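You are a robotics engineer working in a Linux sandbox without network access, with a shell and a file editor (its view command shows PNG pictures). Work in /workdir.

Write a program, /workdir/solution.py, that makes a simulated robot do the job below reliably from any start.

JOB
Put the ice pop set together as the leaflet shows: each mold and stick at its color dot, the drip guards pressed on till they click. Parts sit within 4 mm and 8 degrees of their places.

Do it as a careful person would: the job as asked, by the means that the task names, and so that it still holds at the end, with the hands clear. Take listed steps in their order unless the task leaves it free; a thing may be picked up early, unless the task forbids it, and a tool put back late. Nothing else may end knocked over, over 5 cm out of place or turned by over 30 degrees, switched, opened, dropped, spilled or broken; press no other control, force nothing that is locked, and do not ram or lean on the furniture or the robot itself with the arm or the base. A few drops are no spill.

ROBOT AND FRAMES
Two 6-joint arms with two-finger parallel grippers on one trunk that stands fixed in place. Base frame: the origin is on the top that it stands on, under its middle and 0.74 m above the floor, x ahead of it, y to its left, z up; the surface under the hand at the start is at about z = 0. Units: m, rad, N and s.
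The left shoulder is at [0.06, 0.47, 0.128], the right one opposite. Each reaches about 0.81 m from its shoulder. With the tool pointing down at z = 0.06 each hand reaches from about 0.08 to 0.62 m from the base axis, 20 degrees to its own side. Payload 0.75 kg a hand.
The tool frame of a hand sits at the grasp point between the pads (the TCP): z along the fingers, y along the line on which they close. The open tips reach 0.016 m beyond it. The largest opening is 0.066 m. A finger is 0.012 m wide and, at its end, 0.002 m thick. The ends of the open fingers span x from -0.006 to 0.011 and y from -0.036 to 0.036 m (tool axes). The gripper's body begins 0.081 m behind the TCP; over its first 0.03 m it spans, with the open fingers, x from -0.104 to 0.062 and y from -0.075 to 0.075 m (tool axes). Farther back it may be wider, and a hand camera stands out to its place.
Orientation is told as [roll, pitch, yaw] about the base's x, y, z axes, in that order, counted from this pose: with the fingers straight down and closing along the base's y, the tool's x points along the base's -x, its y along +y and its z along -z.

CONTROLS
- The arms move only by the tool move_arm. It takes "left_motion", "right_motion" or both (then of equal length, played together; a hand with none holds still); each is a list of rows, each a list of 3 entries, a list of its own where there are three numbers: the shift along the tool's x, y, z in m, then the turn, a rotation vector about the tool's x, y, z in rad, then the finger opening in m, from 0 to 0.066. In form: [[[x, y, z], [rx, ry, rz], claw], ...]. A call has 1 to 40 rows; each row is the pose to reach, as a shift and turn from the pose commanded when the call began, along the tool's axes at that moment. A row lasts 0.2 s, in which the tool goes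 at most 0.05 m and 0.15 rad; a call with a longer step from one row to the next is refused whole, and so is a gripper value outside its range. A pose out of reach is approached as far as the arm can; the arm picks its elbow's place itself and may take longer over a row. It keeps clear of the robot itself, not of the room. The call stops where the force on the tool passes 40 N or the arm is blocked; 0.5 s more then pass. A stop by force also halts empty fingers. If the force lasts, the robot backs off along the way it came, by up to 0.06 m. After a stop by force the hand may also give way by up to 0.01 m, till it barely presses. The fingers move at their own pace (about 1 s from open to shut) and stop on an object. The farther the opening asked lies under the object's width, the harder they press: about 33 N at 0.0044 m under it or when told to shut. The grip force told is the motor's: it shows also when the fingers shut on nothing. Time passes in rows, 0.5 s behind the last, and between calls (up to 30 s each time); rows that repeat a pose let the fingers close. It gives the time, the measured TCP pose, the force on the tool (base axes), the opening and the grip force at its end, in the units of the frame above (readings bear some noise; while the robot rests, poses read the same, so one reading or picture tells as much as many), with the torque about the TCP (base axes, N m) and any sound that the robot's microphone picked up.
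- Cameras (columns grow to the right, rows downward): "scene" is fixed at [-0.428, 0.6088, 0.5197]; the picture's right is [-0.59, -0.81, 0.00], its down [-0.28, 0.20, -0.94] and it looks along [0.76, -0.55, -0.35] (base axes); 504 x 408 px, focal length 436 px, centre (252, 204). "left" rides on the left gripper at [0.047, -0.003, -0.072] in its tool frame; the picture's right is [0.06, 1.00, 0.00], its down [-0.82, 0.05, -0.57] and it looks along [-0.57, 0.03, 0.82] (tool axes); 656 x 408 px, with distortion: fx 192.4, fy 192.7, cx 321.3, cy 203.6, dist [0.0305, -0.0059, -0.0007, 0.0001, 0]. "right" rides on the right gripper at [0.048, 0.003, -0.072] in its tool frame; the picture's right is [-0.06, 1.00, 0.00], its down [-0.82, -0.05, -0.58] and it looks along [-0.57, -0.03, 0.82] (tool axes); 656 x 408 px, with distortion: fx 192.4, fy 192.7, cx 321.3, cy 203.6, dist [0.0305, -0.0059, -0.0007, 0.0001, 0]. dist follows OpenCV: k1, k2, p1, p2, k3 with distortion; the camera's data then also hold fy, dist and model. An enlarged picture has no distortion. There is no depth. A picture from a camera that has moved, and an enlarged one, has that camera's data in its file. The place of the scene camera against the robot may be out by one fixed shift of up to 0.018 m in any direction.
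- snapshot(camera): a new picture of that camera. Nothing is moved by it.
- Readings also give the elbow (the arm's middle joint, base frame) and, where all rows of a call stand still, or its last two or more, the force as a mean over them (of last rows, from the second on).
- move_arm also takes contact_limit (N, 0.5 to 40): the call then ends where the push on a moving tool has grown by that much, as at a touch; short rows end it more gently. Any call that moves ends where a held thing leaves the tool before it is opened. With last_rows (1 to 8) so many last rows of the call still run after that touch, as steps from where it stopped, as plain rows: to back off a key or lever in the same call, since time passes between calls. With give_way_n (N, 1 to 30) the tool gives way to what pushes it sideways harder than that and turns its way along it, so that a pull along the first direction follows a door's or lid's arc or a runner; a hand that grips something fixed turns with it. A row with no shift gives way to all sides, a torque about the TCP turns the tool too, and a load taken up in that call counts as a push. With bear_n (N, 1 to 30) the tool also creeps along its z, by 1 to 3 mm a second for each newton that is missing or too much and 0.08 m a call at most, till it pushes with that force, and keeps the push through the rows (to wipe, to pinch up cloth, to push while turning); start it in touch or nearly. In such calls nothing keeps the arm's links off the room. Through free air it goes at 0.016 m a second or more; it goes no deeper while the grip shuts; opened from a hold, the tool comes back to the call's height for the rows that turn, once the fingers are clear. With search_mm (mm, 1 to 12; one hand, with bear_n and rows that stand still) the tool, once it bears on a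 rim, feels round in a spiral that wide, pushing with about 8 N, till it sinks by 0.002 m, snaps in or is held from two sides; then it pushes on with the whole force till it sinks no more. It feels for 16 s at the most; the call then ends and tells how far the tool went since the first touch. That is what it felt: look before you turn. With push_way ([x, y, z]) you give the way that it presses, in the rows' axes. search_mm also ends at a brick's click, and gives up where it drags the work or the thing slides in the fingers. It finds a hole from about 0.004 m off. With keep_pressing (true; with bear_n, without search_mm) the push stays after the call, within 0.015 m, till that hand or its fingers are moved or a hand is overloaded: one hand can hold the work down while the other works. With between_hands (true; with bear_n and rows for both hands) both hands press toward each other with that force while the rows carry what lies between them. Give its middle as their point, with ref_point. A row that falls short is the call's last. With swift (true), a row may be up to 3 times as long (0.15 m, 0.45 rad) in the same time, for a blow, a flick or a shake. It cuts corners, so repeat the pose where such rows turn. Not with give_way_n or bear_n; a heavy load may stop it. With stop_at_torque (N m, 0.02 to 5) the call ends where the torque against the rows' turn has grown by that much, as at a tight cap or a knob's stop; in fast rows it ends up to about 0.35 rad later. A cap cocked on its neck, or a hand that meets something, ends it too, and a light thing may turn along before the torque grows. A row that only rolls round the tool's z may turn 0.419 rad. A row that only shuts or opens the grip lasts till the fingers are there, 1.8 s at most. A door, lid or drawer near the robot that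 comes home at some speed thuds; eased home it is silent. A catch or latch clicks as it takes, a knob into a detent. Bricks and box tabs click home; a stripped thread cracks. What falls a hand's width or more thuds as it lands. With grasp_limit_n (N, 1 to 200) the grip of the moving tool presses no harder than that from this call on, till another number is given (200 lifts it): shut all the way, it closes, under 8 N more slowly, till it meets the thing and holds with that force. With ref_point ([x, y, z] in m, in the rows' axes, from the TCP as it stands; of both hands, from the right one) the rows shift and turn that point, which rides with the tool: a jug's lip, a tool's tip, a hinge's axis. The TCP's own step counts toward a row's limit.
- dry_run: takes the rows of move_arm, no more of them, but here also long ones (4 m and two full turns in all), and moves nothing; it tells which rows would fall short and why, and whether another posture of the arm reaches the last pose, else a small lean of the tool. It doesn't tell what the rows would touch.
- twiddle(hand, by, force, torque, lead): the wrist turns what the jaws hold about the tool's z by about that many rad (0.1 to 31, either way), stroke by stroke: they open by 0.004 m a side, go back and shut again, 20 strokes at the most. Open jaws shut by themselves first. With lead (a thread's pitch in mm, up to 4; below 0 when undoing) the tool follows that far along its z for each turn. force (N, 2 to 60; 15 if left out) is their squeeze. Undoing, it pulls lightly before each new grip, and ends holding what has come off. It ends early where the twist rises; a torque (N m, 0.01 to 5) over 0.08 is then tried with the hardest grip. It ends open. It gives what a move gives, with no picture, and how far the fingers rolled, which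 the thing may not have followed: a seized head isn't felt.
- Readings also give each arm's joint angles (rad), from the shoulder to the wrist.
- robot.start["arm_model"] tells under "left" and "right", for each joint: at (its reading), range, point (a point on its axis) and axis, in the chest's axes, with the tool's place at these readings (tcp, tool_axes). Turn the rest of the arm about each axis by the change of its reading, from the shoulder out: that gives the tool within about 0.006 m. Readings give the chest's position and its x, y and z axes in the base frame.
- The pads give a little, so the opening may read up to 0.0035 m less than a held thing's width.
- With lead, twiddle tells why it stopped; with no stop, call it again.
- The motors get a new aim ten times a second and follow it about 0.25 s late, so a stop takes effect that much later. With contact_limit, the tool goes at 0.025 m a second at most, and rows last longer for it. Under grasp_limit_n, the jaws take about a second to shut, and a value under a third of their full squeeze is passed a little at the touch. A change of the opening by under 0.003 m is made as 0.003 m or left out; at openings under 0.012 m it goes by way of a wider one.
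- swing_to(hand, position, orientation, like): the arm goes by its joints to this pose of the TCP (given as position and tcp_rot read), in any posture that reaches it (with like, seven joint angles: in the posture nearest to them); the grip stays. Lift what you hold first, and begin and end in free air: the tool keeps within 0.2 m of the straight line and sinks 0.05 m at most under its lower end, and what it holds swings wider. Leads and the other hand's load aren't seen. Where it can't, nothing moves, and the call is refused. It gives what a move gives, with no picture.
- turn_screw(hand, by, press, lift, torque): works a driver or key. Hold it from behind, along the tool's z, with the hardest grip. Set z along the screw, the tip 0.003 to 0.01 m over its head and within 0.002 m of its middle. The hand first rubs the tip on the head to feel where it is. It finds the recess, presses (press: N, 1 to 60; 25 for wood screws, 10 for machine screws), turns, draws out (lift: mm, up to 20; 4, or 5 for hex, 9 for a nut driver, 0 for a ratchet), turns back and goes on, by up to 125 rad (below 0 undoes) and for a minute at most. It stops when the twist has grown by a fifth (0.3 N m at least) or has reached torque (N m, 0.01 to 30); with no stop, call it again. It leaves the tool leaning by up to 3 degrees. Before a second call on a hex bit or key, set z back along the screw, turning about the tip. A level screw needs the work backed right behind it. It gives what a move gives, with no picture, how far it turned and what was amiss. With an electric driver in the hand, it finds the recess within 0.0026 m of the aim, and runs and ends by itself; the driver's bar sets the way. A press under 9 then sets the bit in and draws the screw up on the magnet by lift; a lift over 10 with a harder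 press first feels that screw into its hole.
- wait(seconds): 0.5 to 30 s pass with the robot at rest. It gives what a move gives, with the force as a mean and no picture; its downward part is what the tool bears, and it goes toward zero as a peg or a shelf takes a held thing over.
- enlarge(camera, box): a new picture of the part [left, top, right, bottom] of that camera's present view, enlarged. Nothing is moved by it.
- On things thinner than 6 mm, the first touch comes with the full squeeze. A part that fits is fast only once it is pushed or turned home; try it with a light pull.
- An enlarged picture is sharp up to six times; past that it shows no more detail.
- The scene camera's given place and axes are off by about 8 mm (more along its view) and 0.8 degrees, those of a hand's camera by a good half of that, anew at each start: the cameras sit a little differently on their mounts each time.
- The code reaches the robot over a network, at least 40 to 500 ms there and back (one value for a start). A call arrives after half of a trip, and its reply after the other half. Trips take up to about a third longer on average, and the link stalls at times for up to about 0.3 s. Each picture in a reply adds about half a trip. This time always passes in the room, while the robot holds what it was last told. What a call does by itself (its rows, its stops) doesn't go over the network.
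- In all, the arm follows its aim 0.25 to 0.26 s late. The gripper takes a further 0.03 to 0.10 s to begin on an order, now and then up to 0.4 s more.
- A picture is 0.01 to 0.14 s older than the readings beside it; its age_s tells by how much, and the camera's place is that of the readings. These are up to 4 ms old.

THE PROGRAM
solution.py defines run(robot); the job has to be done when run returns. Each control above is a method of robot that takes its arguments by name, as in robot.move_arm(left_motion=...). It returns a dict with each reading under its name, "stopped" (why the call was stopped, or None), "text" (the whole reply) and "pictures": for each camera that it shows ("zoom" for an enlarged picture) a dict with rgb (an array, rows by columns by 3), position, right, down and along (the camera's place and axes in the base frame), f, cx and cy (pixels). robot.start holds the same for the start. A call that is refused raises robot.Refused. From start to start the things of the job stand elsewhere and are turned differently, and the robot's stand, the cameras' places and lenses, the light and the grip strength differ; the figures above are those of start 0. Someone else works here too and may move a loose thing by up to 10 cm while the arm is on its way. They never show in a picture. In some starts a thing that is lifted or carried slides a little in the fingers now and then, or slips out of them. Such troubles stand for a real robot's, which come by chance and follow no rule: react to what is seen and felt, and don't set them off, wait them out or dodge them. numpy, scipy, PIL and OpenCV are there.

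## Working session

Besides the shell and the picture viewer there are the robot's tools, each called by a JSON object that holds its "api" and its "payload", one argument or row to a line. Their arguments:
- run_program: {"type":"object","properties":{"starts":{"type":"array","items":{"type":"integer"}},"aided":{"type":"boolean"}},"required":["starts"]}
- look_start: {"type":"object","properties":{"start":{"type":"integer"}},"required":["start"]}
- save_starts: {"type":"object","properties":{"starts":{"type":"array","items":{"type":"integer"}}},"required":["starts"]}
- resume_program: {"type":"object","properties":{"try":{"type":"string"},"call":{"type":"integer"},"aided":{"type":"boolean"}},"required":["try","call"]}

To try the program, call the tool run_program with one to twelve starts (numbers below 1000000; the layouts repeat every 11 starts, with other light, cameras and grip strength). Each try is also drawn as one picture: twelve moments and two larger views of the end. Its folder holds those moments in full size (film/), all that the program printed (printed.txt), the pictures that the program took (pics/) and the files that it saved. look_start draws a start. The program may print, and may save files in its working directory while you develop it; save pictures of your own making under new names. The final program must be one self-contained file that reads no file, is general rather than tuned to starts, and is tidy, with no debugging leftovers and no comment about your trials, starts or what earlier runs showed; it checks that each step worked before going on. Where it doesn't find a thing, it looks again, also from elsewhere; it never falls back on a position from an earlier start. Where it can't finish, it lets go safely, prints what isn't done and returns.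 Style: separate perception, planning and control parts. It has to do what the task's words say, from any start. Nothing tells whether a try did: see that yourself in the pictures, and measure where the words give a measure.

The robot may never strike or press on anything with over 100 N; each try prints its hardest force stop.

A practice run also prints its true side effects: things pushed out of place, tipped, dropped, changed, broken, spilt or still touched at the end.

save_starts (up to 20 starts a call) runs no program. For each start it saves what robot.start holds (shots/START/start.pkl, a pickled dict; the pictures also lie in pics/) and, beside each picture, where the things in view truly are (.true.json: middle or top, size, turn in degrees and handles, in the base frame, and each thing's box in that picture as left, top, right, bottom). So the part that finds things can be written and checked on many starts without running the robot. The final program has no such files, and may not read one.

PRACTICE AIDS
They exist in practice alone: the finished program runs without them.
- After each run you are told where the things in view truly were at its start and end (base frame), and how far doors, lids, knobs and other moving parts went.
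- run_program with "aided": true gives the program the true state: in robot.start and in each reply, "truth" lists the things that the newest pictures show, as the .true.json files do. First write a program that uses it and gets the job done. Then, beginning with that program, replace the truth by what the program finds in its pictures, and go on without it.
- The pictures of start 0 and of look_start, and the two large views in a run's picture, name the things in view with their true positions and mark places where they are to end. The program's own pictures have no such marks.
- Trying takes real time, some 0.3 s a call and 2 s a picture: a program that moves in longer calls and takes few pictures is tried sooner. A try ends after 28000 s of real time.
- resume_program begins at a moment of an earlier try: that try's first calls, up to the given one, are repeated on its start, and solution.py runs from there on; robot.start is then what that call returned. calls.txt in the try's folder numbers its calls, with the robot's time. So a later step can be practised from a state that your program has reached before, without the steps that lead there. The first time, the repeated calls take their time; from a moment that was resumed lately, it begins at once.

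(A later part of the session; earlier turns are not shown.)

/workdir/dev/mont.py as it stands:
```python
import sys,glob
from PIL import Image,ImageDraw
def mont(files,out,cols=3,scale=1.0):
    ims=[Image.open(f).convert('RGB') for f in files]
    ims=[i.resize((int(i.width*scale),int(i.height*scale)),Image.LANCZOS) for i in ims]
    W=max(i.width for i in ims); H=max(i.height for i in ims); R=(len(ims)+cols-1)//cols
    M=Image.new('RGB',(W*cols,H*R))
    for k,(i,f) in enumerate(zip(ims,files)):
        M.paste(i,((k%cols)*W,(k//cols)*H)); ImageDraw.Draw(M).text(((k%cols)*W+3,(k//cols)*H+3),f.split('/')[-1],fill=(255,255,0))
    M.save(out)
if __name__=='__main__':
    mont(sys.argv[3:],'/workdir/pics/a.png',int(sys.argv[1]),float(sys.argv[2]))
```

```bash
cd /workdir; ls runs/028_start55; ls runs/028_start55/pics | tail -70; tail -100 runs/028_start55/calls.txt | cut -c1-160
```

```text
calls.txt
film
film.png
pics
printed.txt
solution.py
218_zoom.json
218_zoom.png
221_zoom.json
221_zoom.png
225_zoom.json
225_zoom.png
233_zoom.json
233_zoom.png
241_zoom.json
241_zoom.png
244_zoom.json
244_zoom.png
247_zoom.json
247_zoom.png
249_zoom.json
249_zoom.png
258_zoom.json
258_zoom.png
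265_zoom.json
265_zoom.png
269_zoom.json
269_zoom.png
272_zoom.json
272_zoom.png
275_zoom.json
275_zoom.png
287_zoom.json
287_zoom.png
295_zoom.json
295_zoom.png
302_zoom.json
302_zoom.png
305_zoom.json
305_zoom.png
309_zoom.json
309_zoom.png
312_zoom.json
312_zoom.png
322_zoom.json
322_zoom.png
330_zoom.json
330_zoom.png
337_zoom.json
337_zoom.png
340_zoom.json
340_zoom.png
344_zoom.json
344_zoom.png
346_zoom.json
346_zoom.png
354_zoom.json
354_zoom.png
366_zoom.json
366_zoom.png
368_zoom.json
368_zoom.png
370_zoom.json
370_zoom.png
372_zoom.json
372_zoom.png
374_zoom.json
374_zoom.png
376_zoom.json
376_zoom.png
379_zoom.json
379_zoom.png
381_zoom.json
381_zoom.png
383_zoom.json
383_zoom.png
241 573.7 s move_arm
242 574.8 s move_arm
243 575.8 s move_arm
244 576.9 s move_arm
245 578.0 s move_arm
246 580.8 s move_arm
247 592.0 s move_arm
248 592.1 s enlarge
249 594.1 s move_arm
250 596.2 s move_arm
251 598.0 s move_arm
252 599.1 s move_arm
253 601.9 s move_arm
254 602.9 s move_arm
255 608.0 s move_arm
256 608.1 s enlarge
257 610.7 s move_arm
258 612.4 s move_arm
259 614.0 s move_arm
260 615.7 s move_arm
261 617.4 s move_arm
262 619.0 s move_arm
263 619.1 s enlarge
264 621.1 s move_arm
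265 622.8 s move_arm
266 622.9 s enlarge
267 624.1 s move_arm
268 627.0 s move_arm
269 627.1 s enlarge
270 636.0 s move_arm
271 637.2 s move_arm
272 637.3 s enlarge
273 639.7 s move_arm
274 641.6 s move_arm
275 643.2 s move_arm
276 644.2 s move_arm
277 645.3 s move_arm
278 648.1 s move_arm
279 658.4 s move_arm
280 659.2 s move_arm
281 659.4 s enlarge
282 661.4 s move_arm
283 663.4 s move_arm
284 665.3 s move_arm
285 666.8 s move_arm
286 669.7 s move_arm
287 670.6 s move_arm
288 674.5 s move_arm
289 674.6 s enlarge
290 677.3 s move_arm
291 678.9 s move_arm
292 680.6 s move_arm
293 682.2 s move_arm
294 683.9 s move_arm
295 685.5 s move_arm
296 685.7 s enlarge
297 688.0 s move_arm
298 689.8 s move_arm
299 689.9 s enlarge
300 691.1 s move_arm
301 693.9 s move_arm
302 694.1 s enlarge
303 696.1 s move_arm
304 696.2 s enlarge
305 698.6 s move_arm
306 700.5 s move_arm
307 702.2 s move_arm
308 703.2 s move_arm
309 704.3 s move_arm
310 707.2 s move_arm
311 714.7 s move_arm
312 714.9 s enlarge
313 716.9 s move_arm
314 718.9 s move_arm
315 720.8 s move_arm
316 721.8 s move_arm
317 724.6 s move_arm
318 725.5 s move_arm
319 728.8 s move_arm
320 729.7 s move_arm
321 730.6 s swing_to
322 732.8 s move_arm
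323 733.0 s enlarge
324 735.9 s move_arm
325 736.0 s enlarge
326 740.4 s move_arm
327 740.5 s enlarge
328 751.4 s move_arm
329 751.5 s enlarge
330 755.1 s move_arm
331 755.2 s enlarge
332 768.0 s move_arm
333 768.1 s enlarge
334 771.9 s move_arm
335 772.0 s enlarge
336 785.1 s move_arm
337 785.3 s enlarge
338 789.1 s move_arm
339 789.2 s enlarge
340 802.5 s move_arm
```

View /workdir/runs/028_start55/film.png

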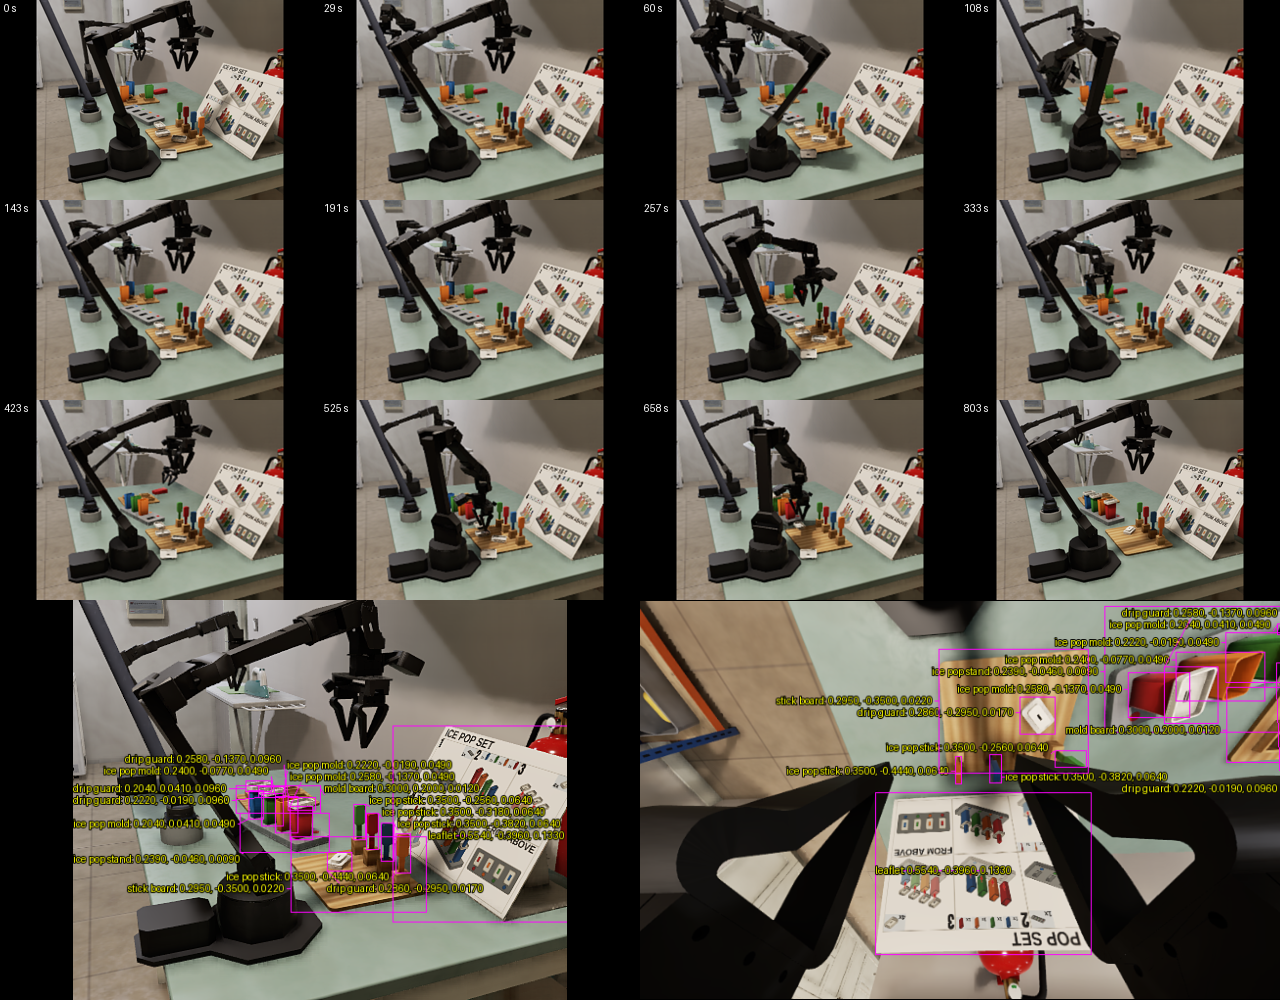

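```bash
cd /workdir; cat src/f_planning.py
```

```text
# ---------------------------------------------------------------------------------------------------------------------
# Planning
# ---------------------------------------------------------------------------------------------------------------------

AMPLE = 0.03  # a gap that counts as plenty
TIGHTNESS = MM * np.array([-3, 0, 0.5, 5, 15]), (7, 3, 1.2, 0.2, 0)  # gaps and their costs; below zero they eat into margins
OVER_PARTS = 0.145  # a height that clears whatever part stands on the table
APPROACH = 0.045  # the straight stretch before a grip and after a release
HOVER = 0.014  # the height over its entry from which a part goes straight down
PAD = shift(0.003, 0, 0.008)  # the middle of the pads in the tool's frame
TIPS = shift(0.0035, 0, 0.016)
PRESS_OPENING = 0.01
DRAW = 0.03  # how far a wedged mold is drawn along the table
OPEN_HAND = hand_spheres(WIDEST)
HAND_HULL = OPEN_HAND[(OPEN_HAND[:, Z] < -0.075) | (np.abs(OPEN_HAND[:, Y]) > 0.034), :3]


def lowest_point(tools, spheres):
    return (tools[..., Z, :3] @ spheres[:, :3].T - spheres[:, 3]).min(-1) + tools[..., Z, 3]


@dataclass
class Record:
    """The postures that one arm has failed to take."""
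    barred: list = field(default_factory=list)  # it was stopped short of them
    unreached: list = field(default_factory=list)  # no way led to them


class Surroundings:
    """What one arm has to keep clear of. Its hand, with what that holds, is given as spheres in the tool's frame."""

    def __init__(self, calibration, blocks, ground, record):
        self.calibration, self.ground = calibration, ground
        self.barred, self.unreached = np.reshape(record.barred, (-1, 6)), np.reshape(record.unreached, (-1, 6))
        self.blocks = FIXED_BLOCKS + list(blocks)

    def block_gaps(self, points, radii, blocks=None):
        """For each row of spheres the least gap to the table or a block, up to what counts as ample."""
        radii = np.broadcast_to(radii, points.shape[:-1]).ravel()
        flat = points.reshape(-1, 3)
        gaps = np.minimum(flat[:, Z] - radii, AMPLE) if blocks is None else np.full(len(flat), AMPLE)
        lowest = np.argsort(flat[:, Z])
        x, y, z = flat[lowest].T.copy()
        for block in blocks or self.blocks:
            centre, extent = block.pose[:3, 3], np.abs(block.pose[:3, :3]) @ block.half + radii.max(initial=0) + AMPLE
            below = slice(np.searchsorted(z, centre[Z] + extent[Z]))
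            near = lowest[below][(np.abs(x[below] - centre[X]) < extent[X]) & (np.abs(y[below] - centre[Y]) < extent[Y])]
            gaps[near] = np.minimum(gaps[near], block.distance(flat[near]) - radii[near])
        return gaps.reshape(points.shape[:-1]).min(-1)

    def clearance(self, joints, spheres):
        """The least gap of arm and hand in each of these postures."""
        gaps = [np.zeros(0)]
        for first in range(0, joints.size // 6, 500):
            batch = joints.reshape(-1, 6)[first:first + 500]
            _, upper, fore, _, _, _, tool = self.calibration.links(batch)
            arm = np.concatenate([place_points(upper, np.linspace((0, 0, 0.2), (0, 0, 0.3), 3)),
                                  place_points(fore, np.linspace((0, 0, 0), (FOREARM, 0, 0), 8))], 1)
            hand = place_points(tool, spheres[:, :3])
            body = place_points(invert(fore) @ tool, BODY_POINTS[BODY_POINTS[:, Z] > -0.14])
            body[..., X] -= np.clip(body[..., X], 0, FOREARM)
            gaps.append(np.min([self.block_gaps(hand, spheres[:, 3]), self.block_gaps(arm, 0.045),
                                self.block_gaps(place_points(tool_pose(self.calibration.side, batch), HAND_HULL), 0.0, KEEP_OUT),
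                                (self.ground.gaps(hand) - spheres[:, 3]).min(-1), 2 * (length(body).min(-1) - 0.035)], 0))
        from_barred = length(joints[..., None, :] - self.barred).min(-1, initial=np.inf)
        return np.minimum(np.concatenate(gaps).reshape(joints.shape[:-1]), 0.1 * (from_barred - 0.15))

    def postures(self, tools, gap):
        """The joint angles for those of the tool poses that the open hand can take, high over the parts."""
        joints = self.calibration.joints(tools[lowest_point(tools, OPEN_HAND) > OVER_PARTS])
        joints = joints[joint_room(joints) > 0.1]
        return joints[self.clearance(joints, OPEN_HAND) > gap]

    def drawbacks(self, way, spheres, costs):
        """Adds to the costs how awkward it is to visit these tool poses in turn; infinite where it cannot be done."""
        tools = np.stack(np.broadcast_arrays(*way), -3)
        lean = np.arccos(np.clip(-tools[..., 0, Z, Z], -1, 1))
        costs = np.where(lean < 70 * DEG, costs + 0.6 * lean, np.inf)
        able = np.isfinite(costs)
        joints = self.calibration.joints(tools[able])
        room = joint_room(joints).min(-1)
        fine = (room > 0.05) & (np.ptp(joints, axis=1).max(-1) < 1.2) & (lowest_point(tools[able][:, 0], spheres) > 0)
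        gaps = np.full(len(joints), -AMPLE)
        gaps[fine] = self.clearance(joints[fine], spheres).min(-1)
        snags = (np.abs(joints[:, :1, :3] - self.unreached[:, :3]).max(-1, initial=0) < 0.4).sum(1)
        costs[able] += snags + np.interp(gaps, *TIGHTNESS, left=np.inf) + 3 * np.maximum(0.3 - room, 0)
        return costs

    def route(self, start, goal, spheres):
        """Joint angles that lead from one posture to another and keep clear, by way of a third if need be; else None."""
        path = self.arch(start, goal, spheres, 80)
        if path is None:
            stops = high_postures(self)
            for stop in stops[np.argsort(length(stops - start) + length(stops - goal))][:60:4]:
                legs = [self.arch(start, stop, spheres, 12), self.arch(stop, goal, spheres, 12)]
                if legs[0] is not None and legs[1] is not None:
                    return np.vstack(legs)
        return path

    def arch(self, start, goal, spheres, attempts):
        """An arch of joint angles between two postures that keeps clear, and over the parts if it can; else None."""
        ends = np.array([start, goal])
        tools = self.calibration.tool(ends)
        motion = jacobian(self.calibration.side, ends) * np.array([1, 1, 1, 0.15, 0.15, 0.15])[:, None]
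        spread = np.swapaxes(motion, 1, 2) @ np.linalg.inv(motion @ np.swapaxes(motion, 1, 2) + 0.002 * np.eye(6))
        share = np.linspace(0, 1, 14 + int(np.abs(goal - start).max() / 0.06))[:, None]
        end_gaps, end_heights = self.clearance(ends, spheres) - 2 * MM, lowest_point(tools, spheres) - 0.01
        wanted = np.minimum((end_gaps + 0.05 * np.hstack([share, 1 - share])).min(1), 0.02)
        random, options = np.random.default_rng(0), []
        for attempt in range(attempts):
            rise = np.zeros((2, 6))
            rise[:, Z] = 0.04 * attempt if attempt < 8 else random.uniform(0, 0.35, 2)
            if attempt >= 8:
                rise[:, :2] = random.normal(0, 0.0014 * attempt, (2, 2))
            inner = np.clip(ends + (spread @ rise[..., None])[..., 0], JOINT_LOW + 0.03, JOINT_HIGH - 0.03)
            path = ((1 - share) ** 3 * start + 3 * share * (1 - share) ** 2 * inner[0]
                    + 3 * share ** 2 * (1 - share) * inner[1] + share ** 3 * goal)
            along, gaps = self.calibration.tool(path), self.clearance(path, spheres)
            heights = np.minimum((end_heights + 0.7 * length(along[:, None, :2, 3] - tools[:, :2, 3])).min(1), OVER_PARTS)
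            if gaps.min() > min(0, *end_gaps) and joint_room(path).min() > min(0, *joint_room(ends) - 0.05):
                options.append((max(0, *wanted - gaps) + 0.2 * max(0, *heights - lowest_point(along, spheres)), path))
            if options and min(flaw for flaw, _ in options) <= 2e-4 * max(attempt - 7, 0):
                break
        return min(options, key=lambda option: option[0])[1] if options else None


def arm_blocks(calibration, joints):
    """An arm at rest as obstacles for the other one."""
    shoulder, upper, fore, _, wrist, _, tool = calibration.links(joints)
    bend = (upper @ shift(0, 0, UPPER_ARM[Z] + 0.03))[:3, 3]
    return [Block.rod(shoulder[:3, 3], bend, 0.06), Block.rod(fore[:3, 3], wrist[:3, 3], 0.06),
            Block(tool @ shift(-0.028, 0, -0.115), (0.11, 0.1, 0.14))]


def high_postures(around):
    """Postures with the hand pointing down from over everything, spread over the arm's half of the table."""
    outward = np.sign(SHOULDER[around.calibration.side][Y])
    x, y, roll = combinations(np.arange(-0.2, 0.55, 0.075), outward * np.arange(0, 0.7, 0.075), np.arange(8) * 45 * DEG)
    return around.postures(shift(x, y, TALLEST + 0.045) @ turn(Z, roll) @ POINTING_DOWN, 0.02)


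def home_posture(around):
    """Where an arm waits out of the way of the other."""
    postures = high_postures(around)
    aside = length(around.calibration.tool(postures)[:, :2, 3] - SHOULDER[around.calibration.side][:2] - (0.2, 0))
    return postures[np.argmin(aside + 0.02 * np.abs(postures[:, 5]))]


def survey_postures(around, present, sample, views, focus):
    """The postures whose views add much to the views so far, the best first; a sample view tells what they show."""
    cells = CELLS[::5, ::5][around.ground.inward[::5, ::5] > -0.08]
    reaches = {side: length(cells[:, :2] - SHOULDER[side][:2]) for side in SIDES}
    reach = reaches[around.calibration.side]
    cells = cells[(reach > 0.11) & (reach < 0.65) & (reach <= np.min(list(reaches.values()), 0))]
    times = sum((cells_shown(view, cells) for view in views), np.zeros(len(cells)))
    worth = np.maximum(1 - 0.65 * times, 0) * (5 * CELL) ** 2
    if focus is not None:
        worth *= 1 + 10 * np.exp(-(length(cells[:, :2] - focus[:2]) / 0.15) ** 2)
    postures = high_postures(around)
    gains = cells_shown(sample, place_points(sample.camera @ invert(around.calibration.camera(postures)), cells)) @ worth
    order = np.argsort(-gains / (3 + np.abs(postures - present).max(1)))
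    return postures[order[gains[order] > 0.008]]


def viewing_postures(around, target, distances):
    """Postures all round that have a point in that part of the hand camera's picture which the fingers leave free."""
    distance, lean, heading, roll = combinations(distances, np.array([0, 20, 38, 52]) * DEG, np.arange(8) * 45 * DEG,
                                                 np.arange(12) * 30 * DEG)
    tools = (shift(*target) @ turn(Z, heading) @ turn(Y, lean) @ turn(Z, roll - heading) @ POINTING_DOWN
             @ shift(-0.03, 0, -distance))
    return around.postures(tools[(lean > 0) | (heading == 0)], 0.02)


def calibration_postures(around, stand, count):
    """The postures whose views of the stand together tell the most about the arm's errors."""
    postures = viewing_postures(around, stand[:3, 3], (0.17, 0.23, 0.29))
    slopes = around.calibration.sensitivity(postures, stand) / Sighting.NOISE[:, None]
    gains, chosen = np.swapaxes(slopes, 1, 2) @ slopes, []
    information = np.diag(np.r_[Calibration.SPREAD, 0.01, 0.01, 0.05] ** -2.0)
    for _ in range(min(count, len(postures))):
        best = np.argmax(np.linalg.slogdet(information + gains)[1])
        information, gains[best] = information + gains[best], 0
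        chosen.append(postures[best])
    return chosen


def inspection_postures(around, present, spot, views):
    """Postures with a close and free view of a spot from another side than these views, the best first."""
    postures = viewing_postures(around, spot, max(OVER_PARTS + 0.02 - spot[Z], 0.1) + np.array([0, 0.035, 0.07]))
    if not len(postures):
        return postures
    rays = around.calibration.camera(postures)[:, :3, 3] - spot
    blocked = around.block_gaps(spot + rays[:, None] * np.linspace(0.2, 1, 12)[:, None], 0.0) < 0.01
    alike = sum(unit(rays) @ unit(view.camera[:3, 3] - spot) > np.cos(30 * DEG) for view in views)
    return postures[np.argsort(0.3 * np.abs(postures - present).max(1) + 6 * length(rays) + 2 * blocked + 3 * alike)]


def grasps_of(shape):
    """For each of the two ways across a part: its width, tool poses in its frame, and their costs."""
    step, sets = STEPS[shape], []
    height, aside, setback, lean, flip = combinations(step.grips, step.asides, step.setbacks, list(step.leans), (0, np.pi))
    blocks, lean_costs = Part(shape, WHITE, np.eye(4)).blocks(), np.array([step.leans[angle] for angle in lean])
    for across, heading, cost in ((X, np.pi / 2, 0.0), (Y, 0.0, step.wide_cost)):
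        poses = (turn(Z, heading + flip) @ shift(aside * shape.half[1 - across], 0, height) @ turn(Y, -lean * DEG)
                 @ POINTING_DOWN @ invert(PAD) @ shift(z=-setback))
        body = place_points(poses, BODY_POINTS).reshape(-1, 3)
        tips = place_points(poses @ TIPS, np.outer((-0.005, 0, 0.005), (1, 0, 0))).reshape(-1, 3)
        body_gap, tip_gap = [np.min([block.distance(points) for block in blocks], 0).reshape(len(poses), -1).min(1)
                             for points in (body, tips)]
        free = (body_gap > 0.012) & ((tip_gap < -0.0028) | (setback < 0.004))
        costs = cost + np.abs(aside) + 50 * setback + 20 * (step.grips[0] - height) + lean_costs
        sets.append((2 * shape.half[across], poses[free], costs[free]))
    return sets


GRASPS = {shape: grasps_of(shape) for shape in STEPS}


def hooks():
    """Poses of the open tool in a mold's frame with one fingertip in its mouth, and the ways in which they draw it."""
    lean, heading, sign = combinations(np.array([0, -30, 30, -38, 38, -45, 45]) * DEG, (np.pi / 2, -np.pi / 2), (-1, 1))
    beside = shift(0.0025 * np.sign(lean), sign * (WIDEST / 2 + 0.003), MOLD.half[Z])
    poses = turn(Z, heading) @ beside @ turn(Y, lean) @ POINTING_DOWN @ shift(z=0.008) @ invert(TIPS)
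    return poses, shift(y=sign * DRAW)


def centred(grasp, planned):
    """A grasp as the closing fingers leave it: what it differs from the planned one stays only along the pads."""
    return planned @ PAD @ from_twist(to_twist(invert(planned @ PAD) @ grasp @ PAD) * (1, 0, 1, 0, 1, 0)) @ invert(PAD)


def opening_for(width):
    return min(width + 0.012, WIDEST)


def lookout(shape, depth, tool):
    """The tool's pose from which the camera shows both the held part and where it is to go."""
    aside, above = STEPS[shape].lookout
    return shift(z=depth + above) @ tool @ shift(-aside)


@dataclass
class Place:
    """Where a part can be let go: on a base at a slot or, without a base, on the table."""
    offset: np.ndarray
    base: Part = None
    depth: float = 0.0
    drop: float = 0.0

    @property
    def pose(self):
        return self.offset if self.base is None else self.base.pose @ self.offset


@dataclass
class Transfer:
    """A part's way toward a slot in one hand: straight there, or to a rest on the table."""
    part: Part
    slot: int
    side: str
    width: float
    grasp: np.ndarray
    rest: Place
    cost: float
    attempts: int = 0


class Planner:
    """Chooses arms, grips and places."""
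    EASY, FAIR = 3.0, 7.0  # the costs up to which no detour, and no further detour, is sought
    DETOUR = 1.0
    DEAD_END = 20.0  # the cost of a rest from which no single transfer leads on

    def __init__(self, scene, calibrations, records):
        self.scene, self.calibrations, self.records, self.homes = scene, calibrations, records, {}
        self.random, self.troubles = np.random.default_rng(0), 0  # the troubles since the job last got on

    def surroundings(self, side, *without, other_joints=None):
        other = SIDES[1 - SIDES.index(side)]
        other_arm = arm_blocks(self.calibrations[other], self.homes[other] if other_joints is None else other_joints)
        return Surroundings(self.calibrations[side], self.scene.blocks(*without) + other_arm, self.scene.ground, self.records[side])

    def whim(self, costs):
        """Varies the costs after troubles, so that the same thing is not tried over and over."""
        return costs + self.random.uniform(0, 0.3 * min(self.troubles, 4), np.shape(costs))

    def seats(self, shape, slot):
        step, base = STEPS[shape], self.scene.seated(STEPS[shape].base, slot)
        return [Place(seat_on_base(shape, slot) @ shift(z=drop) @ turn(Z, flip), base, step.depth - drop, drop)
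                for drop in step.drops for flip in (0, np.pi) if base]

    def rests(self, shape, near, way):
        axis, angle = way
        return [Place(shift(*spot) @ turn(Z, heading * DEG) @ shape.resting(turn(axis, angle * DEG)))
                for spot in self.scene.free_spots(near, 8) for heading in range(0, 360, 30)]

    def pick_costs(self, side, part, poses, width, grasps, costs):
        """The costs of gripping a part in each of the poses (rows) with each of the grasps (columns)."""
        tools = poses[:, None] @ grasps
        way = [tools, tools @ shift(z=-APPROACH), shift(z=STEPS[part.shape].lift) @ tools]
        return self.surroundings(side, part).drawbacks(way, hand_spheres(opening_for(width)), costs)

    def put_costs(self, side, part, places, width, grasps, costs):
        """The costs of setting a part down in each of the places (rows) with each of the grasps (columns)."""
        tools = np.array([place.pose for place in places])[:, None] @ grasps
        depths, drops = np.array([[(place.depth, place.drop)] for place in places]).transpose(2, 0, 1)
        way = [tools, tools @ shift(z=-APPROACH), shift(z=depths + HOVER) @ tools, lookout(part.shape, depths, tools)]
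        return self.surroundings(side, part).drawbacks(way, hand_spheres(opening_for(width)), costs + 40 * (drops - drops.min()))

    def legs(self, part, slot):
        """For each arm and way across the part: the grasps with their costs where it lies and at its seat."""
        for side, (width, grasps, costs) in itertools.product(SIDES, GRASPS[part.shape]):
            yield (side, width, grasps, self.pick_costs(side, part, part.pose[None], width, grasps, self.whim(costs))[0],
                   self.put_costs(side, part, self.seats(part.shape, slot), width, grasps, costs).min(0))

    def direct(self, part, slot):
        options = []
        for side, width, grasps, pick, put in self.legs(part, slot):
            best = np.argmin(pick + put)
            options.append(Transfer(part, slot, side, width, grasps[best], None, pick[best] + put[best]))
        return min(options, key=lambda option: option.cost)

    def detour(self, part, slot):
        """The first half of the best way by a rest on the table."""
        legs, options = list(self.legs(part, slot)), []
        for way in STEPS[part.shape].rests:
            rests = self.rests(part.shape, (part.pose[:3, 3] + self.scene.seat(part.shape, slot)[:3, 3]) / 2, way)
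            if not rests or any(option.cost < self.FAIR for option in options):
                break
            poses = np.array([rest.pose for rest in rests])
            onward = self.DEAD_END - poses[:, Z, Z]
            for side, width, grasps, _, put in legs:
                best = np.argsort(put)[:16]
                onward = np.minimum(onward, self.pick_costs(side, part, poses, width, grasps[best], put[best]).min(1))
            for side, width, grasps, pick, _ in legs:
                best = np.argsort(pick)[:40]
                costs = self.put_costs(side, part, rests, width, grasps[best], pick[best] + self.DETOUR + onward[:, None])
                row, column = np.unravel_index(np.argmin(costs), costs.shape)
                options.append(Transfer(part, slot, side, width, grasps[best[column]], rests[row], costs[row, column]))
        return options

    def next_transfer(self, shape):
        """The most awkward of the easy transfers, as it would only get harder; failing that the best of all, or None."""
        tasks = [[(part, slot) for part in self.scene.parts
                  if part.shape is shape and part.colour == self.scene.colour(shape, slot) and not part.fixed]
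                 for slot in self.scene.open_seats(shape)]
        options = [min((self.direct(*task) for task in choices), key=lambda option: option.cost)
                   for choices in tasks if choices]
        if any(option.cost < self.EASY for option in options):
            return max((option for option in options if option.cost < self.EASY), key=lambda option: option.cost)
        for task in itertools.chain(*tasks):
            options += self.detour(*task)
            if min(option.cost for option in options) < self.FAIR:
                break
        return min((option for option in options if np.isfinite(option.cost)), key=lambda option: option.cost, default=None)

    def place_for(self, transfer, seat_allowed):
        """The best place for a held part, as it sits in the hand: its seat, the planned rest or any other; or None."""
        part = transfer.part
        choices = [self.seats(part.shape, transfer.slot)] if seat_allowed and transfer.rest is None else []
        choices += [[transfer.rest]] if transfer.rest else []
        choices = itertools.chain(choices, (self.rests(part.shape, self.scene.stand.pose[:3, 3], way)
                                            for way in STEPS[part.shape].rests))
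        for places in filter(None, choices):
            costs = self.put_costs(transfer.side, part, places, transfer.width, transfer.grasp[None], 0.0)[:, 0]
            if np.isfinite(costs.min()):
                return places[np.argmin(costs)]
        return None

    def draw_out(self, mold):
        """For a mold that cannot be gripped where it lies: an arm, a hook and the way to draw it out; else None."""
        if abs(mold.pose[Z, Z]) > 0.4 or any(np.isfinite(self.pick_costs(side, mold, mold.pose[None], *grasps)).any()
                                             for side in SIDES for grasps in GRASPS[MOLD]):
            return None
        poses, draws = hooks()
        tools = mold.pose @ poses
        drawn = place_points(tools @ draws @ draws @ invert(tools) @ mold.pose, MOLD.filling)
        options = []
        for side in SIDES:
            around = self.surroundings(side, mold)
            free = (around.block_gaps(drawn, 0.0, around.blocks) > -0.003) & (np.abs(tools[:, Z, Y]) < 0.2)
            costs = around.drawbacks([tools, tools @ shift(z=-APPROACH)], OPEN_HAND, self.whim(np.where(free, 0, np.inf)))
            costs = around.drawbacks([tools @ draws, tools @ draws @ shift(z=-APPROACH)], hand_spheres(PRESS_OPENING), costs)
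            options.append((costs.min(), side, poses[np.argmin(costs)], draws[np.argmin(costs)]))
        cost, *plan = min(options, key=lambda option: option[0])
        return plan if np.isfinite(cost) else None

    def press(self, guard, handy):
        """An arm and a pose of its tool in the guard's frame with the fingertips on the guard's floor, or None."""
        heading, lean = combinations(np.arange(4) * np.pi / 2, np.array([0, -12, 12, -24, 24]) * DEG)
        poses = (shift(z=TRAY_FLOOR + 0.0065 * np.abs(np.sin(lean))) @ turn(Z, heading) @ turn(Y, lean)
                 @ POINTING_DOWN @ invert(TIPS))
        way = [guard.pose @ poses, shift(z=APPROACH) @ guard.pose @ poses]
        costs = np.array([self.surroundings(side, guard).drawbacks(way, hand_spheres(PRESS_OPENING),
                                                                   self.whim(np.abs(lean) + 0.4 * (side != handy)))
                          for side in SIDES])
        side, best = np.unravel_index(np.argmin(costs), costs.shape)
        return (SIDES[side], poses[best]) if np.isfinite(costs.min()) else None
```

```bash
cd /workdir; cat src/e_scene.py; ls dev
```

```text
CELL = 0.005
CELLS = np.stack(np.meshgrid(np.arange(-0.5, 0.9, CELL), np.arange(-0.9, 0.9, CELL), 0.0, indexing="ij"), -1)[:, :, 0]
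FARTHEST = 0.6
TALLEST = 0.27


def without_specks(mask, size):
    """The part of a mask of cells that a disc of this size can sweep."""
    disc = cv2.getStructuringElement(cv2.MORPH_ELLIPSE, (round(size / CELL) | 1,) * 2)
    return cv2.morphologyEx(mask.astype(np.uint8), cv2.MORPH_OPEN, disc) > 0


def signed_distance(mask):
    return CELL * (ndimage.distance_transform_edt(~mask) - ndimage.distance_transform_edt(mask))


def large_patches(mask, area):
    patches, count = ndimage.label(mask)
    return [patches == index for index in 1 + np.flatnonzero(np.bincount(patches.ravel())[1:] * CELL ** 2 > area)]


def cells_under(blocks, margin):
    under = np.zeros(CELLS.shape[:2], bool)
    for block in blocks:
        near = length(CELLS[..., :2] - block.pose[:2, 3]) < length(block.half) + margin
        under[near] |= block.distance(CELLS[near] + (0, 0, block.pose[Z, 3])) < margin
    return under


def cells_shown(view, cells):
    return view.locate(cells)[2] & (length(cells - view.camera[:3, 3]) < FARTHEST)


class Ground:
    """A map of the table: how far it reaches, where it is bare, where boards lie and where something tall may stand."""

    def __init__(self, views, parts):
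        labels = np.array([labels_at(view, unexplained(view, parts), CELLS) * cells_shown(view, CELLS) for view in views])
        seen, table, wood = (labels > DARK).sum(0), (labels == TABLE).sum(0), (labels == WOOD).sum(0)
        feet = cells_under([block for block in FIXED_BLOCKS if block.pose[Z, 3] < 0.05], 0.0)
        surely = np.any([feet] + large_patches(without_specks(table > 0.6 * seen, 0.03), 0.015), 0)
        top, whole = np.zeros((2, *feet.shape), np.uint8)
        outline = cv2.convexHull(np.argwhere(surely.T).astype(np.int32))
        cv2.fillConvexPoly(top, outline, 1)
        cv2.fillConvexPoly(whole, cv2.boxPoints(cv2.minAreaRect(outline)).round().astype(np.int32), 1)
        self.inward = -signed_distance(top > 0)
        bare, wooden = (table > 0.3 * seen) & (self.inward > 0), (wood > 0.3 * seen) & (self.inward > 0)
        self.boards = [block for patch in large_patches(without_specks(wooden, 0.01), 0.012) for block in self.board(patch)]
        known = bare | wooden | cells_under([block for part in parts for block in part.blocks()] + self.boards, 0.008)
        self.bare = signed_distance(~bare | cells_under(self.boards, 0.0) | feet)
        self.tall = signed_distance(without_specks(~known & (whole > 0) & (signed_distance(feet) > 0.03), 0.035)) - 0.01
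        self.open = ~without_specks(~known, 0.13) & (self.inward > 0) & ~feet
        bulky = np.any([feet] + large_patches(without_specks(~known & (self.inward > 0), 0.05), 0.03), 0)
        self.roomy = self.open & (signed_distance(bulky) > 0.015) & (self.inward > 0.025)

    @staticmethod
    def board(patch):
        """The blocks of the board that a wooden patch of cells shows."""
        centre, size, angle = cv2.minAreaRect(CELLS[patch][:, :2].astype(np.float32))
        pose, half = shift(*centre) @ turn(Z, (angle + 90 * (size[X] > size[Y])) * DEG), np.sort(size) / 2
        holders = MOLD_HOLDERS if length(half - MOLD_BOARD_HALF) < min(0.02, length(half - STICK_BOARD_HALF)) else []
        return [Block(pose, (*half, BOARD_TOP), 0.01)] + [Block(pose @ holder, MOLD_HOLDER_HALF) for holder in holders]

    def gaps(self, points):
        """How far the points are from anything tall and from walls, which may stand a little beyond the table."""
        index = np.clip(((points[..., :2] - CELLS[0, 0, :2]) / CELL + 0.5).astype(int), 0, np.array(CELLS.shape[:2]) - 1)
        row, column = index[..., 0], index[..., 1]
        return np.minimum(self.inward[row, column] + 0.07, np.maximum(self.tall[row, column], points[..., Z] - TALLEST))


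class Scene:
    """What is known of the table and of the parts on it."""

    def __init__(self):
        self.parts, self.dots, self.clicked = [], (), set()
        self.ground, self.first_seen, self.riders = None, [], []

    @property
    def stand(self):
        return next((part for part in self.parts if part.shape is STAND), None)

    def others(self, *parts):
        return [part for part in self.parts if part not in parts]

    def blocks(self, *without):
        """The obstacles on the table; a stick that was first seen upright stands in a holder."""
        holders = [Block(shift(*part.pose[:2, 3], STICK_HOLDER_HALF[Z]) @ turn(Z, heading_of(part.pose)), STICK_HOLDER_HALF)
                   for part in self.first_seen if in_holder(part.shape, part.pose)]
        return self.ground.boards + holders + [block for part in self.others(*without) for block in part.blocks()]

    def colour(self, shape, slot):
        return WHITE if shape is GUARD else self.dots[slot]

    def missing(self, shape):
        """The colours of the parts of this shape whose place is not known."""
        colours = [self.colour(shape, slot) for slot in range(len(self.dots))]
        for part in self.parts:
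            if part.shape is shape:
                colours.remove(part.colour)
        return colours

    def seated(self, shape, slot):
        """The part of this shape that sits at a slot, if any does."""
        return next((part for part in self.parts if part.shape is shape and (part.slot == slot or shape is STAND)), None)

    def seat(self, shape, slot):
        """The pose that a part is to have at a slot, or None while its base is not there."""
        base = self.seated(STEPS[shape].base, slot)
        return None if base is None else base.pose @ seat_on_base(shape, slot)

    def open_seats(self, shape):
        """For each slot that is ready for a part of this shape: the pose that it is to have."""
        return {slot: self.seat(shape, slot) for slot in range(len(self.dots))
                if self.seated(STEPS[shape].base, slot) and not self.seated(shape, slot)}

    def borne_by(self, base):
        """The seated parts that rest on a part, directly or not."""
        above = list(STEPS)[[STAND, *STEPS].index(base.shape):]
        return [part for part in self.parts
                if part.slot is not None and part.shape in above and (part.slot == base.slot or base.shape is STAND)]

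    def move(self, part, pose):
        """Takes in a new pose of a part. What is fixed stays level, and what it bears moves along."""
        pose = levelled(pose, part.pose[Z, 3]) if part.fixed else pose
        for rider in self.borne_by(part):
            rider.pose = levelled(pose @ invert(part.pose) @ rider.pose, rider.pose[Z, 3])
        part.pose = pose

    def forget(self, part):
        borne = self.borne_by(part)
        if part.shape is STAND:
            self.riders = [replace(rider, pose=invert(part.pose) @ rider.pose) for rider in borne]
        self.parts = self.others(part, *borne)

    def add(self, part):
        """Takes in a part; if it is where it belongs, it counts as seated from now on."""
        part.slot = None
        if part.shape is STAND:
            part.pose = levelled(part.pose, STAND.half[Z])
            self.parts += [replace(rider, pose=part.pose @ rider.pose) for rider in self.riders]
        else:
            for slot, seat in self.open_seats(part.shape).items():
                if part.colour == self.colour(part.shape, slot) and sits(part.pose, seat, 6 * MM, 8 * DEG):
                    part.slot, part.pose = slot, levelled(part.pose, seat[Z, 3])
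                elif part.shape is GUARD and slot in self.clicked and sits(part.pose, seat, 0.015, np.inf):
                    part.slot, part.pose = slot, seat
        self.parts.append(part)

    def supports(self, shape, near=(0, 0), within=np.inf):
        """The points on which a part of this shape may rest."""
        points = [CELLS[self.ground.roomy if shape is GUARD else self.ground.open]]
        if shape is not STAND:
            points += [CELLS[cells_under([block], 0.0) & self.ground.open] + (0, 0, block.pose[Z, 3] + block.half[Z])
                       for block in self.blocks() if block.pose[Z, Z] > 0.99]
            points += [seat[:3, 3] + rounded_outline(0.001, 0.001, 0.001, -shape.half[Z]) for seat in self.open_seats(shape).values()]
        points = np.vstack(points)
        return points[length(points[:, :2] - near[:2]) < within]

    def free_spots(self, near, count):
        """Bare places ahead of the trunk with room round them, the nearest first."""
        spots = CELLS[(self.ground.bare > 0.045) & ~cells_under(self.blocks(), 0.055) & (CELLS[..., X] > 0)]
        spots, chosen = spots[np.argsort(length(spots - near))], []
        while len(spots) and len(chosen) < count:
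            chosen.append(spots[0])
            spots = spots[length(spots - spots[0]) > 0.06]
        return np.reshape(chosen, (-1, 3))


def sits(pose, seat, distance, angle):
    """Whether a part is this near to a pose, either way round."""
    distances, angles = apart(pose, seat @ turn(Z, np.array([0, np.pi])))
    return distances[0] < distance and angles.min() < angle
__pycache__
all.sh
cal_015_start22.pkl
cal_015_start23.pkl
cal_015_start28.pkl
cal_start0.pkl
cal_start3.pkl
e1.py
e2.py
e3.py
e4.py
e5.py
e6.py
ed.py
ef.py
endcheck.py
fake.py
fb.pkl
g.txt
holds.py
lay.py
lib.py
m.txt
maps.py
mont.py
o0.txt
out
plot.py
record.py
replay.py
rl.py
s.txt
sightings.pkl
sim.py
sol.py
sol_prev.py
st1.py
standviews.pkl
state.py
t1.py
t10.py
t100.py
t101.py
t11.py
t12.py
t13.py
t14.py
t15.py
t16.py
t17.py
t18.py
t19.py
t2.py
t20.py
t21.py
t22.py
t23.py
t3.py
t30.py
t31.py
t32.py
t33.py
t34.py
t35.py
t36.py
t37.py
t38.py
t39.py
t4.py
t40.py
t41.py
t42.py
t43.py
t44.py
t44b.py
t45.py
t46.py
t47.py
t5.py
t50.py
t51.py
t52.py
t53.py
t54.py
t55.py
t56.py
t57.py
t58.py
t59.py
t6.py
t60.py
t61.py
t62.py
t63.py
t64.py
t65.py
t66.py
t67.py
t68.py
t69.py
t7.py
t70.py
t71.py
t72.py
t73.py
t74.py
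t75.py
t8.py
t80.py
t81.py
t82.py
t83.py
t84.py
t85.py
t86.py
t87.py
t88.py
t89.py
t9.py
t90.py
t91.pkl
t91.py
t92.py
t93.py
t94.py
t95.py
t96.py
t97.py
t98.py
t99.py
tr.sh
trace_hooks.py
v.py
x_close.py
x_data.py
x_dry.py
x_dry2.py
x_fine.py
x_trace.py
```

```bash
cd /workdir; python dev/mont.py 3 0.7 runs/028_start55/pics/{354,366,368,370,372,374}_zoom.png; ls -la pics/a.png
```

```text
-rw-r--r-- 1 agent agent 1256991 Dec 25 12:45 pics/a.png
```

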